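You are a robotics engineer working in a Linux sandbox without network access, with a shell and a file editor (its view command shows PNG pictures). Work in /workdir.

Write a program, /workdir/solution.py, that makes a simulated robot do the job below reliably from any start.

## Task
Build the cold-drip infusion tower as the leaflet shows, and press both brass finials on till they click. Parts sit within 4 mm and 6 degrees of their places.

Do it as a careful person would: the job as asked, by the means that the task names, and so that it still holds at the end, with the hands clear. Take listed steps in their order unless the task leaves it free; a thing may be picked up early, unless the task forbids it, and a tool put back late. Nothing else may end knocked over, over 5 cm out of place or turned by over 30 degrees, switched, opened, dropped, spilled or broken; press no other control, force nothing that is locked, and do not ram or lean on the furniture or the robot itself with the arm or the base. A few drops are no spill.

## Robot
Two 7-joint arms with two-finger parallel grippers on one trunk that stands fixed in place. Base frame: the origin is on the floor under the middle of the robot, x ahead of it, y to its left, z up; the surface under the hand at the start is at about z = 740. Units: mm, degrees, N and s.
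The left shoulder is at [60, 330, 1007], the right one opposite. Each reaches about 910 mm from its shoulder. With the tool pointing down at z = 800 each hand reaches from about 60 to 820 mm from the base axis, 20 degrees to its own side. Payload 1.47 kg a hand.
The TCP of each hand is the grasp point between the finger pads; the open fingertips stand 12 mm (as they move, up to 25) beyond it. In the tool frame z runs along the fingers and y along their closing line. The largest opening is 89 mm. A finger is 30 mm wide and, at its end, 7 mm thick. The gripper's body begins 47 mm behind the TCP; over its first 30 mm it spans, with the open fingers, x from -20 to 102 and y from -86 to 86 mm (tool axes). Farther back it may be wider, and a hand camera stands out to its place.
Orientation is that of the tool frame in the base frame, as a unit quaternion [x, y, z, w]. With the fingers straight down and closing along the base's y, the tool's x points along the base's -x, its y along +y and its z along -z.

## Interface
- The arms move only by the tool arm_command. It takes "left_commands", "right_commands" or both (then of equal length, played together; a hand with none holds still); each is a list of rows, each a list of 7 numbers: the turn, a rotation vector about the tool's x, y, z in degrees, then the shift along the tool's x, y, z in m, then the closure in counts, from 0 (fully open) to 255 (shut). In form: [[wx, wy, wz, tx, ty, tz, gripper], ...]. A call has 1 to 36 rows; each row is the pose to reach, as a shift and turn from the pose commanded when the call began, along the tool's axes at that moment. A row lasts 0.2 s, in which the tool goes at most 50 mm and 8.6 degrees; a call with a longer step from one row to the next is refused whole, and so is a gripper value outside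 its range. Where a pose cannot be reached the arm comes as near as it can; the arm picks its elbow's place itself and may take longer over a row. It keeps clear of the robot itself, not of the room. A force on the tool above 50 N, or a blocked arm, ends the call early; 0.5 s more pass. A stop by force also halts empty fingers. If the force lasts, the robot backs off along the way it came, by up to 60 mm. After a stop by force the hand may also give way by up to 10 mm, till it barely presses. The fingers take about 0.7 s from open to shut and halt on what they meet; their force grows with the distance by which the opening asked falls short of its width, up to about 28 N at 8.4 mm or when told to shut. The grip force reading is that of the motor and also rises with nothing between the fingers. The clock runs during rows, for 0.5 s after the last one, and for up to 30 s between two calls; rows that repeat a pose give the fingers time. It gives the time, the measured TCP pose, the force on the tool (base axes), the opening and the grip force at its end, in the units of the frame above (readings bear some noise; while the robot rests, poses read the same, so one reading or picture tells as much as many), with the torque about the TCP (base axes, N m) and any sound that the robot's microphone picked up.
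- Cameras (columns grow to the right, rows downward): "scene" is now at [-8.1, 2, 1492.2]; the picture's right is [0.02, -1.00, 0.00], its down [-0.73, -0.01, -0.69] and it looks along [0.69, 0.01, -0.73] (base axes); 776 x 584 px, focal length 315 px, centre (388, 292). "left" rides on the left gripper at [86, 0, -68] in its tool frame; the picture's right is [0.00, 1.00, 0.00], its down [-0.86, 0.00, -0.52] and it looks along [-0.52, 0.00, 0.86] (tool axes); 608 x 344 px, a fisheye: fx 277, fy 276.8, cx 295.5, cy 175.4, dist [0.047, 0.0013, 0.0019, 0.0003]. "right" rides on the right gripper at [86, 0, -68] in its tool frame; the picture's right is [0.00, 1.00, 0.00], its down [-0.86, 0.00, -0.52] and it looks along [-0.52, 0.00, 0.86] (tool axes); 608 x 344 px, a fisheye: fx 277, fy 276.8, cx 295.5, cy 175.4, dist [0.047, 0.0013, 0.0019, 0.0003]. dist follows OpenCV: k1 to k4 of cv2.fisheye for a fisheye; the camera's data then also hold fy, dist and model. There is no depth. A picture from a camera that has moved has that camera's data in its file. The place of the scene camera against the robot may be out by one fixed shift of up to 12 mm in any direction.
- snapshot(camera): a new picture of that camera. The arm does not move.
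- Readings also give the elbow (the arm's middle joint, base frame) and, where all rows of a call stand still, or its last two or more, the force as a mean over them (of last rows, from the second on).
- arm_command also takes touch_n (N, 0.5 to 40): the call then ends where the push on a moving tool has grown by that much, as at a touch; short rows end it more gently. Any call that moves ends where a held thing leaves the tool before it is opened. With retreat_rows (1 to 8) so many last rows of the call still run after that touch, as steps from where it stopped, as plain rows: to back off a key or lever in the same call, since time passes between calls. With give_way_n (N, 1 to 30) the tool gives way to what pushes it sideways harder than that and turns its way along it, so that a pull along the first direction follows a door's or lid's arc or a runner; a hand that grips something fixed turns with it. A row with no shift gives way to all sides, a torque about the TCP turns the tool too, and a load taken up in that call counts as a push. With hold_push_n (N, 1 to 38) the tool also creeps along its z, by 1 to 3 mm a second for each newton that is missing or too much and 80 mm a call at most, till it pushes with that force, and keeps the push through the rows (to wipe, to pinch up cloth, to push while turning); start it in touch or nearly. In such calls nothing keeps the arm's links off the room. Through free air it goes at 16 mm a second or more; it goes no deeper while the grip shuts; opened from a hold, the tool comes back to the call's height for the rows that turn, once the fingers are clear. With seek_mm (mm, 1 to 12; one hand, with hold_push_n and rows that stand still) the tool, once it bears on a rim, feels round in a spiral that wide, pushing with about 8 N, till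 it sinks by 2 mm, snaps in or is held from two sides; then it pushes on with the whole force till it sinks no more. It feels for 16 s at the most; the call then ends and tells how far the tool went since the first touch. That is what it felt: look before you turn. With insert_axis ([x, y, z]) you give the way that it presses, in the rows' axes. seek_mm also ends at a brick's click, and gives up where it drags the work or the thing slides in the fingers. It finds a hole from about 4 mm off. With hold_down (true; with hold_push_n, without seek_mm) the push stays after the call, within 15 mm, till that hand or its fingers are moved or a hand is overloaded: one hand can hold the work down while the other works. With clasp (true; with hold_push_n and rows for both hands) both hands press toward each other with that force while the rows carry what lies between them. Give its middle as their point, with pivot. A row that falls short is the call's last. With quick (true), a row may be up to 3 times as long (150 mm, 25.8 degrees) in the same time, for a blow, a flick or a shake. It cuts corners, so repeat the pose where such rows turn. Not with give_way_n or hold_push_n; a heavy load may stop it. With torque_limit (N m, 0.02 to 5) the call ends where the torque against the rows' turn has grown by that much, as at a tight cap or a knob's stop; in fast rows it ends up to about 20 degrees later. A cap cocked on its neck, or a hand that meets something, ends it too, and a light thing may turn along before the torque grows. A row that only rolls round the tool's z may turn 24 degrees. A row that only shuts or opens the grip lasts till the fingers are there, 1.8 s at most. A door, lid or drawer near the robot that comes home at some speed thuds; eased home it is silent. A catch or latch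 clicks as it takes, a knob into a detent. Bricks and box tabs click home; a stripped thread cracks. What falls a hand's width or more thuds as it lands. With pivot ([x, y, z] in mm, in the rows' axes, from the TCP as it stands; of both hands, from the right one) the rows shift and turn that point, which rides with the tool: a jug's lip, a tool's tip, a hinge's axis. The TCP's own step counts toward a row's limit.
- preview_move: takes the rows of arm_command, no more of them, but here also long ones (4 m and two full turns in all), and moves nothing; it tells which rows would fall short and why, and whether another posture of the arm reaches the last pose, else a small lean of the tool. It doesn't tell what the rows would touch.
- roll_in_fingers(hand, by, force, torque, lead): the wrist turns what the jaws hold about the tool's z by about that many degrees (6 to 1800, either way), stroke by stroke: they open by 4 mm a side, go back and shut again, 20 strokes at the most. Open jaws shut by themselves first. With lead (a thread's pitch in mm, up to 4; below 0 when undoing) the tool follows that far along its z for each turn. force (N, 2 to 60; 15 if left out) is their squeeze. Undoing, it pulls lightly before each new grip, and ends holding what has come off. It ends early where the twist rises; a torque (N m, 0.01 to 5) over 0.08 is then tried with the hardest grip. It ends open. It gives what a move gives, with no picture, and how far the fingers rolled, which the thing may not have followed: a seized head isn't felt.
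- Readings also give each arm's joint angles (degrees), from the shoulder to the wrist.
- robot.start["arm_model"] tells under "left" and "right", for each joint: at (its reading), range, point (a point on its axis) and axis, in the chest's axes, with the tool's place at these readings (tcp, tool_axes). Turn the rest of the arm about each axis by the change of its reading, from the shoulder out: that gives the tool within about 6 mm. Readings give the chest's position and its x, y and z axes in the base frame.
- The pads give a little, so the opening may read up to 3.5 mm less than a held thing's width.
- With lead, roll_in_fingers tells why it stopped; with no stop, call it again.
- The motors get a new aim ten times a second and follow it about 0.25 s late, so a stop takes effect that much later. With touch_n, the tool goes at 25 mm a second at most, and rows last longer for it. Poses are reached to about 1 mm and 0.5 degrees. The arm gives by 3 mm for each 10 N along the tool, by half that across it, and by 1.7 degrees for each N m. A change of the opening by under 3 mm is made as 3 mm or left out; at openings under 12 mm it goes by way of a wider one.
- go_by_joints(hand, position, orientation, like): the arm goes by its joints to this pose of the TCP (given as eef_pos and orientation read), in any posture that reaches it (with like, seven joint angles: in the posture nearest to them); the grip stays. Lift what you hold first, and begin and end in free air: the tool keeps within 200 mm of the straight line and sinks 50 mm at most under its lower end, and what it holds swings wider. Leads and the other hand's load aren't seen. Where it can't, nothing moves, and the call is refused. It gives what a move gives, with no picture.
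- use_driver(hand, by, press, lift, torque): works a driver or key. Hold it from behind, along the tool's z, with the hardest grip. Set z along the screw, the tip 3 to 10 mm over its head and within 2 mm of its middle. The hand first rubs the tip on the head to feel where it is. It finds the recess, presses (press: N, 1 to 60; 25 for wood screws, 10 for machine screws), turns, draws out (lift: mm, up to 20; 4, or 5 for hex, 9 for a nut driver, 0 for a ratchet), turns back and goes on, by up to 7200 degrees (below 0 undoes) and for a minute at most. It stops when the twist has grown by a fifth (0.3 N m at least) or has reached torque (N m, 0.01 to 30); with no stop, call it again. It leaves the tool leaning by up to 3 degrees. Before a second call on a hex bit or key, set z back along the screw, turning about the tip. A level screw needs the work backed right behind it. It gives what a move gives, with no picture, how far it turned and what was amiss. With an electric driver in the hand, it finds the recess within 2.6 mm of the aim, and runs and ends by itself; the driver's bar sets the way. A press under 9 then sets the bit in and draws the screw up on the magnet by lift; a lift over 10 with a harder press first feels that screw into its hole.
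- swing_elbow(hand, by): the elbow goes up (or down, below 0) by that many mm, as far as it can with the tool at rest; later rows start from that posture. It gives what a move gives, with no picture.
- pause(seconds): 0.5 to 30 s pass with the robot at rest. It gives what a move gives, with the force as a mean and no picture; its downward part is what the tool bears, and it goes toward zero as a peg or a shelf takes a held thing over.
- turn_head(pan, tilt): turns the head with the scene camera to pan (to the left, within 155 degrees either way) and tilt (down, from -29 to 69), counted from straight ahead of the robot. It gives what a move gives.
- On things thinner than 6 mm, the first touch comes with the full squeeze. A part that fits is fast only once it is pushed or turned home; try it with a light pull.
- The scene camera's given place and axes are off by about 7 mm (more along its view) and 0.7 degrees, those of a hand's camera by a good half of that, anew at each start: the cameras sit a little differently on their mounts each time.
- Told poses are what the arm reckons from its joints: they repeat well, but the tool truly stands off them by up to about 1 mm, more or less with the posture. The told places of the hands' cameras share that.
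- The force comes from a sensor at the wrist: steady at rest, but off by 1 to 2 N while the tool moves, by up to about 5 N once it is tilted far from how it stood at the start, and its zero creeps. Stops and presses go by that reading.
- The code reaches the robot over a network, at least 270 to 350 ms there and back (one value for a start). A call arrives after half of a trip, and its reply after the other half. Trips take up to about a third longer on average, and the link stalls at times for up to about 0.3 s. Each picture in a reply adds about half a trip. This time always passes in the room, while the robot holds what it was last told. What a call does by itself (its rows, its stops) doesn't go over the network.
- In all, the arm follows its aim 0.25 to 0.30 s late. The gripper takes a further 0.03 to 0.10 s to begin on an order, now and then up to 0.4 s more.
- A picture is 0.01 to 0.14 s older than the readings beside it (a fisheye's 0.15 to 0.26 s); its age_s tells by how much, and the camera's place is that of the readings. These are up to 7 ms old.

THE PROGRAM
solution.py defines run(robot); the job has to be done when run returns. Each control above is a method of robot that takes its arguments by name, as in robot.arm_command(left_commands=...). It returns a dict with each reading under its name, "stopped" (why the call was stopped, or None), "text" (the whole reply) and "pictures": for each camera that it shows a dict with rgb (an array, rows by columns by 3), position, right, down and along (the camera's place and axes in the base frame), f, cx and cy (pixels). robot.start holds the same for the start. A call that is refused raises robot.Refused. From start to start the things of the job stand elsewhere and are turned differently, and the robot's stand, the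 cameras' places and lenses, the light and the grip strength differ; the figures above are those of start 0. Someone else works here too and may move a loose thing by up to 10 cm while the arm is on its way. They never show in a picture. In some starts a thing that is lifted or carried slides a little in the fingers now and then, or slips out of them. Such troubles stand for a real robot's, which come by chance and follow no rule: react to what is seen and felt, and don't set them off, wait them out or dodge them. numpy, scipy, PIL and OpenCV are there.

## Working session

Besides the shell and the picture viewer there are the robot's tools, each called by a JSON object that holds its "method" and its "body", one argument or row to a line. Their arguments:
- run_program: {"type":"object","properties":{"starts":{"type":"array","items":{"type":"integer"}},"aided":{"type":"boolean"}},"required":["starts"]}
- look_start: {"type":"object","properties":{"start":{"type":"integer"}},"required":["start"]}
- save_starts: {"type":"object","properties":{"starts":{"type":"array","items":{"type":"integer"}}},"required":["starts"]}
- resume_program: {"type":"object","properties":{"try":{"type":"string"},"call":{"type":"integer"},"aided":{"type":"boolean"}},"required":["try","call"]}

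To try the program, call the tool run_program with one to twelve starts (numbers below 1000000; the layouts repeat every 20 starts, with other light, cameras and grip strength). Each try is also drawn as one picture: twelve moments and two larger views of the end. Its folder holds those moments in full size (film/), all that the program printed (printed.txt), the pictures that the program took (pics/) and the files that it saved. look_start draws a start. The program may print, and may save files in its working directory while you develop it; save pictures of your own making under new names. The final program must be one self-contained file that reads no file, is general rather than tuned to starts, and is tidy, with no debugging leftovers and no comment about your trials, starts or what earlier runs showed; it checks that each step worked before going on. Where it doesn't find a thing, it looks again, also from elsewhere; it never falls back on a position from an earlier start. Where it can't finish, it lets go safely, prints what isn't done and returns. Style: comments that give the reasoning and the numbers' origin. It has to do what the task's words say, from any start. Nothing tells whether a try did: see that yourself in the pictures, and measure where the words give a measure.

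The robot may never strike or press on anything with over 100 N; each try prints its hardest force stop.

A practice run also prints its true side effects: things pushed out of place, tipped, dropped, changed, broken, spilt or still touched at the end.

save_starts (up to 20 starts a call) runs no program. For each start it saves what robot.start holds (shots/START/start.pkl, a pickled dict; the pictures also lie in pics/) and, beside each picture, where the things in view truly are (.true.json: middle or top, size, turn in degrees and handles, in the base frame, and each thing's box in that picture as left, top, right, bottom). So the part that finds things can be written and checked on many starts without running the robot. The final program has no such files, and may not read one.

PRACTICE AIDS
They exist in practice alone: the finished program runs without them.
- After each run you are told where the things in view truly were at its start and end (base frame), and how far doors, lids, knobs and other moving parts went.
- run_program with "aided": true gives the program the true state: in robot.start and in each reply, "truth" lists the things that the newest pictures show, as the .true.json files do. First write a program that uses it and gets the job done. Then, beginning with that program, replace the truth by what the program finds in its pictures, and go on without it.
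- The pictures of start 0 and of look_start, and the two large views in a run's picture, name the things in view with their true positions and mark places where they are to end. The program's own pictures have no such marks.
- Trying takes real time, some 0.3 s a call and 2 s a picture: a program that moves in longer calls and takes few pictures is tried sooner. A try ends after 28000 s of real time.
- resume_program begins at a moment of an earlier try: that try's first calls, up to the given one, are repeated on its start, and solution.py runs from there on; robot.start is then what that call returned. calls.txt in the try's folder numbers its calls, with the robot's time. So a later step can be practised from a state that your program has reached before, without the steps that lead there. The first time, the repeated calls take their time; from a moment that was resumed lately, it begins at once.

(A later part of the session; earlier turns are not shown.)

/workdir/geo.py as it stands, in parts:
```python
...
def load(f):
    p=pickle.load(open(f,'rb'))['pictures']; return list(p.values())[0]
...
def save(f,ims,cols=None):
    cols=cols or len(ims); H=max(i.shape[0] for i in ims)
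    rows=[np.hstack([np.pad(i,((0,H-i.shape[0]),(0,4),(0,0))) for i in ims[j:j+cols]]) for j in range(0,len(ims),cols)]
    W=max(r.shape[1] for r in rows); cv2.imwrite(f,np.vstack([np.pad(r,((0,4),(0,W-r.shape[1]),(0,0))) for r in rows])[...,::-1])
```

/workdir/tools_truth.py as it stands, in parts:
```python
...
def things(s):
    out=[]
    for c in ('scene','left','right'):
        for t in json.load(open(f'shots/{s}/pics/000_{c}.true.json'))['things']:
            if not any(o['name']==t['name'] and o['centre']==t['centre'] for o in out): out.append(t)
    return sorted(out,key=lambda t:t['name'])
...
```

```bash
cd /workdir && ls && cat lib0.py kin0.py geo.py tools_truth.py und.py
```

```text
ex1.py
ex2.py
ex3.py
ex4.py
ex5.py
ex6.py
geo.py
kin0.py
lib0.py
pics
runs
shots
solution.py
start0
tools_truth.py
und.py
v
import numpy as np, cv2, pickle
from scipy.spatial.transform import Rotation as Rot
DOWN=np.diag([-1.,1,-1])
def Rz(a): return Rot.from_euler('z',a,degrees=True).as_matrix()
def Ry(a): return Rot.from_euler('y',a,degrees=True).as_matrix()
def Rx(a): return Rot.from_euler('x',a,degrees=True).as_matrix()
CAM=np.array([86.,0,-68]); ALONG=np.array([-0.5173,0,0.8558])
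class B:
    def __init__(s,robot):
        s.r=robot; s.last=robot.start; s.grip={'left':0,'right':0}; s.n=0
    def pose(s,h):
        return np.array(s.last[h+'_eef_pos'],float),Rot.from_quat(s.last[h+'_orientation']).as_matrix()
    def rows(s,h,p,R,step=45,g=None,turn=8):
        p0,R0=s.pose(h); d=R0.T@(np.array(p,float)-p0); w=Rot.from_matrix(R0.T@R).as_rotvec(degrees=True)
        n=int(max(1,np.ceil(np.linalg.norm(d)/step),np.ceil(np.linalg.norm(w)/turn)))
        if g is not None: s.grip[h]=g
        return [[*(w*k/n),*(d*k/n/1000),s.grip[h]] for k in range(1,n+1)]
    def move(s,h,p,R=None,step=45,g=None,hold=0,**kw):
        if R is None: R=s.pose(h)[1]
        rows=s.rows(h,p,R,step,g)
        while len(rows)+hold>36:
            s.last=s.r.arm_command(**{h+'_commands':rows[:30]},**kw); rows=s.rows(h,p,R,step,g)
        rows=rows+[rows[-1]]*hold
        s.last=s.r.arm_command(**{h+'_commands':rows},**kw)
        e=s.pose(h)[0]-p
        print(h,'->',np.round(p,1),'err',e.round(1),'ang',round(np.degrees(Rot.from_matrix(s.pose(h)[1].T@R).magnitude()),1),s.last['stopped'],s.last[h+'_force'],s.last[h+'_width'],list(s.last.get('pictures',{})))
        return s.last
    def look(s,h,tgt,dist,R,name):
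        p=np.array(tgt,float)-R@(CAM+ALONG*dist)
        s.move(h,p,R,hold=2)
        return s.snap(h,name)
    def snap(s,c,name):
        r=s.r.snapshot(camera=c); s.last={**s.last,**r}
        pickle.dump({k:v for k,v in r.items()},open(f'{name}.pkl','wb'))
        return r
def skew(a): return np.array([[0,-a[2],a[1]],[a[2],0,-a[0]],[-a[1],a[0],0]])
class Kin:
    def __init__(s,start,h):
        m=start['arm_model'][h]; C=np.array(start['chest axes'],float).T; o=np.array(start['chest position'],float)
        s.at=np.radians(m['at']); s.lo,s.hi=np.radians(m['range']).T
        s.pt=np.array(m['point'])@C.T+o; s.ax=np.array(m['axis'])@C.T; s.ax/=np.linalg.norm(s.ax,axis=1,keepdims=True)
        s.tcp=C@m['tcp']+o; s.R0=Rot.from_matrix(C@np.array(m['tool_axes']).T).as_matrix()
    def fk(s,q):
        q=np.atleast_2d(q); n=len(q); R=np.tile(np.eye(3),(n,1,1)); t=np.zeros((n,3)); P=[];A=[]
        for i in range(7):
            P.append(R@s.pt[i]+t); A.append(R@s.ax[i]); K=skew(s.ax[i]); a=(q[:,i]-s.at[i])[:,None,None]
            Ri=np.eye(3)+np.sin(a)*K+(1-np.cos(a))*(K@K)
            t=t+np.einsum('nij,nj->ni',R,s.pt[i]-Ri@s.pt[i]); R=R@Ri
        return R@s.tcp+t,R@s.R0,np.stack(P,1),np.stack(A,1)
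    def ik(s,p,R,q0,it=60,fix3=True):
        q=np.atleast_2d(q0).copy(); p=np.atleast_2d(p)
        for _ in range(it):
            t,Rc,P,A=s.fk(q); e=np.hstack([p-t,200*Rot.from_matrix(R@Rc.transpose(0,2,1)).as_rotvec()])
            J=np.concatenate([np.cross(A,t[:,None]-P),200*A],2).transpose(0,2,1)
            if fix3: J[:,:,2]=0
            dq=np.einsum('nij,ni->nj',J,np.linalg.solve(J@J.transpose(0,2,1)+100*np.eye(6),e[...,None])[...,0])
            dq*=np.minimum(1,0.4/np.maximum(abs(dq).max(1,keepdims=True),1e-9)); q=np.clip(q+dq,s.lo,s.hi)
        return q,np.linalg.norm(e,axis=1)
UP=np.diag([1.,-1,-1])
def tool(yaw,tilt,roll=0): return Rz(yaw)@Ry(-tilt)@UP@Rz(roll)
def jgo(b,h,p,R,j3=0,seed=None):
    k=Kin(b.r.start if 'arm_model' in b.r.start else b.start,h); sh=k.pt[0]; az=np.arctan2(p[1]-sh[1],p[0]-sh[0])
    best=None
    for j7 in (0,-2,2):
      for j5 in (0,-1.5,1.5):
        q0=np.array([az*k.ax[0][2],0,np.radians(j3),1.7,j5,1.2,j7]); q,e=k.ik(np.array(p,float),R[None],q0)
        c=e[0]*10+abs(q[0,4])+.1*abs(q[0,6])
        if best is None or c<best[0]: best=(c,q[0],e[0])
    like=np.degrees(best[1])
    b.last=b.r.go_by_joints(hand=h,position=[float(x) for x in p],orientation=list(Rot.from_matrix(R).as_quat()),like=list(like))
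    print('jgo',h,np.round(p),'like',like.round(),round(best[2],1),'got',b.last[h+'_joint angles'],b.last[h+'_elbow'],(b.pose(h)[0]-p).round(1),b.last['stopped'],b.last['clock'])
def campose(c,tgt,roll):
    a=np.array(tgt,float)-c; a/=np.linalg.norm(a); r=np.cross(a,[0,0,1.]); r/=np.linalg.norm(r); d=np.cross(a,r)
    Rc=np.stack([r,d,a],1)@Rz(roll); Ct=np.stack([[0,1,0],np.cross(ALONG,[0,1,0]),ALONG],1)
    R=Rc@Ct.T; return np.array(c,float)-R@CAM,R
def grip(b,h,g):
    b.grip[h]=g; b.last=b.r.arm_command(**{h+'_commands':[[0,0,0,0,0,0,g]]*3}); print('grip',g,b.last[h+'_width'],b.last[h+'_grip_force'],b.last[h+'_force'],b.last['stopped'])
import numpy as np,cv2,pickle
def project(p,X):
    d=np.asarray(X,float)-p['position']; x,y,z=d@p['right'],d@p['down'],d@p['along']
    if p.get('model')=='fisheye':
        r=np.hypot(x,y); th=np.arctan2(r,z); k=p['dist']
        s=th*(1+k[0]*th**2+k[1]*th**4+k[2]*th**6+k[3]*th**8)/np.maximum(r,1e-9)
        return np.stack([p['cx']+p['f']*x*s,p['cy']+p['fy']*y*s],-1)
    z=np.maximum(z,1)
    return np.stack([p['cx']+p['f']*x/z,p['cy']+p['f']*y/z],-1)
def ortho(p,x0,x1,y0,y1,z,mm=2):
    X,Y=np.meshgrid(np.arange(x1,x0,-mm),np.arange(y1,y0,-mm),indexing='ij')
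    uv=project(p,np.stack([X,Y,np.full_like(X,z)],-1)).astype('f4')
    return cv2.remap(p['rgb'],uv[...,0],uv[...,1],cv2.INTER_CUBIC)
def load(f):
    p=pickle.load(open(f,'rb'))['pictures']; return list(p.values())[0]
def plane(p,o,ex,ey,xr,yr,k=6,grid=10):
    """picture on the plane o+x ex+y ey; y up"""
    xs=np.arange(xr[0],xr[1],1/k); ys=np.arange(yr[1],yr[0],-1/k)
    X=np.array(o,float)+xs[None,:,None]*np.array(ex,float)+ys[:,None,None]*np.array(ey,float)
    uv=project(p,X).astype('f4'); im=cv2.remap(p['rgb'],uv[...,0],uv[...,1],cv2.INTER_CUBIC)
    im=(255*(im/255.)**.65).astype('u1'); ov=im.copy()
    if grid:
        for x in range(int(np.ceil(xr[0]/grid))*grid,xr[1],grid):
            c=int(round((x-xr[0])*k)); cv2.line(ov,(c,0),(c,len(ys)),(0,255,255),1); cv2.putText(im,str(x),(c+1,10),0,.35,(0,0,255),1)
        for y in range(int(np.ceil(yr[0]/grid))*grid,yr[1],grid):
            c=int(round((yr[1]-y)*k)); cv2.line(ov,(0,c),(len(xs),c),(0,255,255),1); cv2.putText(im,str(y),(0,c-2),0,.35,(0,0,255),1)
        im=cv2.addWeighted(im,.75,ov,.25,0)
    return im
def save(f,ims,cols=None):
    cols=cols or len(ims); H=max(i.shape[0] for i in ims)
    rows=[np.hstack([np.pad(i,((0,H-i.shape[0]),(0,4),(0,0))) for i in ims[j:j+cols]]) for j in range(0,len(ims),cols)]
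    W=max(r.shape[1] for r in rows); cv2.imwrite(f,np.vstack([np.pad(r,((0,4),(0,W-r.shape[1]),(0,0))) for r in rows])[...,::-1])
import json,glob
def things(s):
    out=[]
    for c in ('scene','left','right'):
        for t in json.load(open(f'shots/{s}/pics/000_{c}.true.json'))['things']:
            if not any(o['name']==t['name'] and o['centre']==t['centre'] for o in out): out.append(t)
    return sorted(out,key=lambda t:t['name'])
if __name__=='__main__':
    import pickle
    for s in range(20):
        d=pickle.load(open(f'shots/{s}/start.pkl','rb'))
        print('---',s,d['left_eef_pos'],d['right_eef_pos'],d['head pan, tilt'],d['chest position'])
        for t in things(s): print('  ',t['name'],[int(x) for x in t['centre']],[int(x) for x in t['size']],t['yaw'],t['tilt'],t['foot_top_z'])
import numpy as np,cv2,pickle
def undist(p,f=500,W=1200,H=800,flip=True,Rv=None):
    u,v=np.meshgrid(np.arange(W)-W/2,np.arange(H)-H/2)
    if flip: u,v=-u,-v
    d=np.stack([u/f,v/f,np.ones_like(u)],-1)
    if Rv is not None: d=d@Rv.T
    r=np.hypot(d[...,0],d[...,1]); th=np.arctan2(r,d[...,2]); k=p['dist']
    td=th*(1+k[0]*th**2+k[1]*th**4+k[2]*th**6+k[3]*th**8); s=td/np.maximum(r,1e-9)
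    return cv2.remap(p['rgb'],(p['cx']+p['f']*d[...,0]*s).astype('f4'),(p['cy']+p['fy']*d[...,1]*s).astype('f4'),cv2.INTER_CUBIC)
```

```bash
cd /workdir && ls runs runs/010_start10 runs/008_start10 runs/004_start19 runs/005_start19 shots/0 && cat ex6.py && python3 -c "
from tools_truth import things
import json
for t in things(0): print(json.dumps(t))
"
```

```text
runs:
002_start1
003_start1
004_start19
005_start19
006_start10
007_start10
008_start10
009_start11
010_start10

runs/004_start19:
base0.pkl
base1.pkl
calls.txt
cham0.pkl
cham1.pkl
film
film.png
filter0.pkl
filter1.pkl
fin0.pkl
fin1.pkl
flask0.pkl
flask1.pkl
gh0.pkl
gh1.pkl
lid0.pkl
lid1.pkl
pics
printed.txt
res0.pkl
res1.pkl
s0.pkl
s1.pkl
s2.pkl
s3.pkl
s4.pkl
solution.py

runs/005_start19:
calls.txt
film
film.png
long_grip.pkl
long_own.pkl
long_pre.pkl
long_side0.pkl
long_side1.pkl
pics
posts0.pkl
printed.txt
shelf0.pkl
shelf1.pkl
short_grip.pkl
short_own.pkl
short_pre.pkl
short_side0.pkl
short_side1.pkl
solution.py

runs/008_start10:
calls.txt
end.pkl
film
film.png
long0.pkl
long1.pkl
pics
printed.txt
shelf889.pkl
shelf970.pkl
shelfa889.pkl
shelfa970.pkl
shelfb889.pkl
shelfb970.pkl
short0.pkl
short1.pkl
solution.py

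runs/010_start10:
cal_left0.pkl
cal_left1.pkl
cal_left2.pkl
cal_left3.pkl
cal_left4.pkl
cal_right0.pkl
cal_right1.pkl
cal_right2.pkl
cal_right3.pkl
cal_right4.pkl
calls.txt
cham_grip.pkl
cham_own.pkl
cham_pose.pkl
cham_pre.pkl
cham_side.pkl
film
film.png
filter_grip.pkl
filter_own.pkl
filter_pose.pkl
filter_pre.pkl
filter_side.pkl
fin_grip.pkl
fin_own.pkl
fin_pose.pkl
fin_pre.pkl
fin_side.pkl
flask_grip.pkl
flask_own.pkl
flask_pose.pkl
flask_pre.pkl
flask_side.pkl
lid_grip.pkl
lid_own.pkl
lid_pose.pkl
lid_pre.pkl
lid_side.pkl
pics
printed.txt
res_grip.pkl
res_own.pkl
res_pose.pkl
res_pre.pkl
res_side.pkl
solution.py

shots/0:
pics
start.pkl
def run(robot):
    b=B(robot)
    jgo(b,'right',[450,-350,1080],tool(0,0))
    jgo(b,'left',[500,280,1080],tool(0,0))
    base=np.array([439,17,766.])
    for h,sg in (('left',1),('right',-1)):
        for i,(yaw,t,d) in enumerate([(-30,30,230),(60,0,260),(-100,0,260),(-40,0,330),(-40,45,300)]):
            R=tool(sg*yaw,t); p=base-R@(CAM+ALONG*d); p[2]=max(p[2],900)
            if i==0: b.move(h,[p[0],p[1],1080],R)
            b.move(h,p,R,hold=2); b.snap(h,f'cal_{h}{i}')
        b.move(h,[p[0],p[1],1080],tool(0,0)); b.move(h,[480,sg*300,1080],tool(0,0))
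    p,R=campose(np.array([450,130,990]),[450,-50,990],180); jgo(b,'left',p,R)
    h='right'
    for name,xy,z,g in (('cham',[518,-140],857,60),('res',[668,-264],820,60),('filter',[543,-347],830,120),('lid',[337,-214],779,120),('flask',[299,65],795,30),('fin',[552,-2],767,130)):
        R=tool(3,0)
        if name=='flask': b.move('left',[500,300,1080])
        b.move(h,[*xy,1000],R,g=g); b.move(h,[*xy,z+50],R,hold=2); b.snap(h,name+'_pre'); b.move(h,[*xy,z],R,step=10,hold=2); grip(b,h,255); b.snap(h,name+'_grip')
        b.move(h,[*xy,z+30],step=8); b.move(h,[*xy,1040]); zz=1040 if name not in('lid','fin') else 1015
        b.move(h,[450,-70,zz],tool(0 if name=='fin' else 90,0),hold=2); b.snap(h,name+'_own')
        if name=='flask': b.move('left',p)
        pickle.dump(b.pose(h),open(name+'_pose.pkl','wb')); b.snap('left',name+'_side')
        if name=='flask': b.move('left',[500,300,1080])
        b.move(h,[*xy,1040],R); b.move(h,[*xy,z+25],R); b.move(h,[*xy,z-2],R,step=3,touch_n=2); grip(b,h,g); b.move(h,[*xy,1000])
        if name=='flask': b.move(h,[450,-200,1040]); b.move('left',p)
{"name": "brass finial", "centre": [406.0, -27.0, 751.0], "size": [23.0, 22.0, 33.0], "yaw": -162.0, "tilt": 89, "foot_top_z": [740.0, 762.0], "box": [392, 365, 405, 376]}
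{"name": "brass finial", "centre": [559.0, 135.0, 751.0], "size": [23.0, 22.0, 33.0], "yaw": 170.0, "tilt": 89, "foot_top_z": [740.0, 762.0], "box": [338, 320, 350, 328]}
{"name": "catch flask", "centre": [453.0, -246.0, 773.0], "size": [56.0, 56.0, 66.0], "yaw": -146.0, "tilt": 0, "foot_top_z": [740.0, 806.0], "box": [467, 338, 491, 367]}
{"name": "drip reservoir", "centre": [706.0, -7.0, 784.0], "size": [61.0, 61.0, 89.0], "yaw": -15.0, "tilt": 0, "foot_top_z": [740.0, 829.0], "box": [382, 266, 401, 291]}
{"name": "glassware holder", "centre": [684.0, -276.0, 757.0], "size": [170.0, 75.0, 34.0], "yaw": -91.0, "tilt": 0, "foot_top_z": [740.0, 774.0], "box": [447, 281, 505, 306]}
{"name": "infusion chamber", "centre": [685.0, -231.0, 808.0], "size": [61.0, 61.0, 96.0], "yaw": -91.0, "tilt": 0, "foot_top_z": [760.0, 856.0]}
{"name": "long post", "centre": [679.0, 235.0, 832.0], "size": [22.0, 22.0, 165.0], "yaw": -83.0, "tilt": 0, "foot_top_z": [750.0, 915.0], "box": [305, 254, 320, 293]}
{"name": "long post", "centre": [684.0, 186.0, 832.0], "size": [22.0, 22.0, 165.0], "yaw": -83.0, "tilt": 0, "foot_top_z": [750.0, 915.0], "box": [323, 253, 335, 292]}
{"name": "post holder", "centre": [687.0, 161.0, 753.0], "size": [200.0, 60.0, 26.0], "yaw": -83.0, "tilt": 0, "foot_top_z": [740.0, 766.0], "box": [308, 280, 371, 304]}
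{"name": "ring shelf", "centre": [425.0, 235.0, 746.0], "size": [159.0, 76.0, 12.0], "yaw": -80.0, "tilt": 0, "foot_top_z": [740.0, 752.0], "box": [271, 351, 331, 378]}
{"name": "ring shelf", "centre": [568.0, 363.0, 746.0], "size": [159.0, 76.0, 12.0], "yaw": -77.0, "tilt": 0, "foot_top_z": [740.0, 752.0], "box": [241, 311, 296, 333]}
{"name": "short post", "centre": [690.0, 136.0, 801.0], "size": [22.0, 22.0, 95.0], "yaw": -83.0, "tilt": 0, "foot_top_z": [754.0, 849.0], "box": [342, 269, 351, 291]}
{"name": "short post", "centre": [696.0, 86.0, 801.0], "size": [22.0, 22.0, 95.0], "yaw": -83.0, "tilt": 0, "foot_top_z": [754.0, 849.0], "box": [358, 267, 366, 290]}
{"name": "steel filter", "centre": [581.0, -188.0, 783.0], "size": [44.0, 44.0, 86.0], "yaw": -160.0, "tilt": 0, "foot_top_z": [740.0, 826.0], "box": [444, 314, 459, 327]}
{"name": "tower base", "centre": [564.0, -40.0, 753.0], "size": [190.0, 120.0, 26.0], "yaw": -88.0, "tilt": 0, "foot_top_z": [740.0, 766.0], "box": [370, 304, 437, 341]}
{"name": "wooden lid", "centre": [560.0, -276.0, 753.0], "size": [55.0, 55.0, 27.0], "yaw": 81.0, "tilt": 0, "foot_top_z": [740.0, 767.0], "box": [472, 318, 492, 333]}
```

View /workdir/start0/pics/000_scene.png

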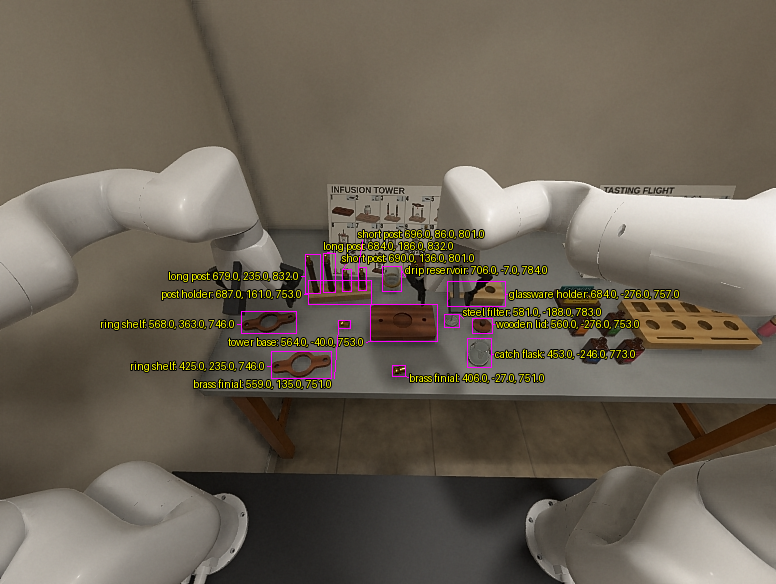

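```bash
cd /workdir && python3 -c "
from geo import *
ims=[load(f'runs/010_start10/cal_{h}{i}.pkl')['rgb'] for h in ('left','right') for i in range(5)]
save('v/a.png',ims,3)
ims=[load(f'runs/010_start10/{n}_{k}.pkl')['rgb'] for n in ('cham','res','filter','lid','flask','fin') for k in ('pre','grip','own')]
save('v/b.png',ims,3)
"; cat runs/010_start10/printed.txt | tail -30; cat runs/010_start10/calls.txt | tail -8
```

```text
right -> [ 337 -214 1000] err [-0.5 -0.1 -0.3] ang 0.1 None [0.1, 0.0, 0.0] 46.9 []
left -> [ 500  300 1080] err [-0.2 -0.6 -0.4] ang 0.0 None [-0.2, -0.2, 1.0] 88.8 []
right -> [ 299   65 1000] err [ 1.   0.8 -1.1] ang 0.4 None [0.3, 0.0, -0.1] 78.9 []
right -> [299  65 845] err [ 0.3 -0.7  0.1] ang 0.2 None [0.2, 0.1, 0.2] 78.9 []
right -> [299  65 795] err [ 0.2  0.3 -0.2] ang 0.4 None [0.0, -0.1, 0.1] 78.9 []
grip 255 55.1 27.6 [-0.1, 0.0, 0.1] None
right -> [299  65 825] err [-0.2  0.  -0.2] ang 0.0 None [0.2, -0.1, -1.0] 55.1 []
right -> [ 299   65 1040] err [ 0.  -1.6  0.8] ang 0.1 None [0.4, 0.2, -0.9] 55.1 []
right -> [ 450  -70 1040] err [ 0.2  0.2 -0.9] ang 0.4 None [0.3, -0.2, -0.7] 54.5 []
left -> [ 450.    27.3 1028.4] err [ 0.8  2.  -0. ] ang 0.0 None [-0.1, -0.1, 1.2] 88.8 []
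left -> [ 500  300 1080] err [-0.9 -2.   0. ] ang 0.0 None [-0.2, -0.1, 1.1] 88.8 []
right -> [ 299   65 1040] err [-1.1 -0.4  0.3] ang 0.5 None [0.5, -0.4, -0.8] 54.5 []
right -> [299  65 820] err [-0.2 -0.2 -0.3] ang 0.0 None [0.2, -0.1, -0.8] 54.5 []
right -> [299  65 793] err [-0.4 -0.1  4.2] ang 0.1 stopped in row 9 (right hand): the force on the tool changed by as much as was asked; the commanded pose now lies on the row's line, as far along as the tool got [0.3, -0.3, 0.5] 54.5 []
grip 30 77.9 0.1 [0.2, -0.4, -0.2] None
right -> [ 299   65 1000] err [ 0.2  0.  -0.1] ang 0.5 None [-0.3, 0.0, 0.2] 78.5 []
right -> [ 450 -200 1040] err [0.3 1.  0.3] ang 0.2 None [0.3, -0.3, 0.1] 78.5 []
left -> [ 450.    27.3 1028.4] err [ 0.  -0.3  0.1] ang 0.0 None [0.4, 0.0, 1.2] 88.8 []
right -> [ 552   -2 1000] err [ 0.3 -1.  -0.6] ang 0.1 None [0.6, -1.1, 0.4] 43.2 []
right -> [552  -2 817] err [ 0.  -1.2 41. ] ang 0.2 None [0.7, -0.1, 0.2] 43.2 []
right -> [552  -2 767] err [-0.1 -0.9 90.1] ang 0.2 None [0.2, 0.1, 0.1] 43.2 []
grip 255 0.0 21.3 [0.1, 0.1, 0.1] None
right -> [552  -2 797] err [-0.1 -1.  60. ] ang 0.0 None [0.3, 0.1, 0.1] 0.0 []
right -> [ 552   -2 1040] err [ 0.1  0.3 -0.1] ang 0.0 None [0.4, -0.2, 0.2] 0.0 []
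right -> [ 450  -70 1015] err [-0.7 -0.1 -0.3] ang 0.2 None [0.3, 0.3, 0.3] 0.0 []
right -> [ 552   -2 1040] err [ 0.4 -0.8  1.2] ang 0.3 None [0.6, -0.4, -0.1] 0.0 []
right -> [552  -2 792] err [-1.2  1.1 64.9] ang 0.5 None [0.5, -0.4, 0.0] 0.0 []
right -> [552  -2 765] err [-0.8  0.8 85.3] ang 0.3 None [0.5, 0.1, 0.2] 0.0 []
grip 130 43.2 0.0 [0.4, 0.0, 0.0] None
right -> [ 552   -2 1000] err [0.2 0.5 0.6] ang 0.2 None [0.3, 0.1, 0.4] 43.2 []
123 246.3 s arm_command
124 246.7 s snapshot
125 247.4 s snapshot
126 249.8 s arm_command
127 251.7 s arm_command
128 254.7 s arm_command
129 256.7 s arm_command
130 258.5 s arm_command
```

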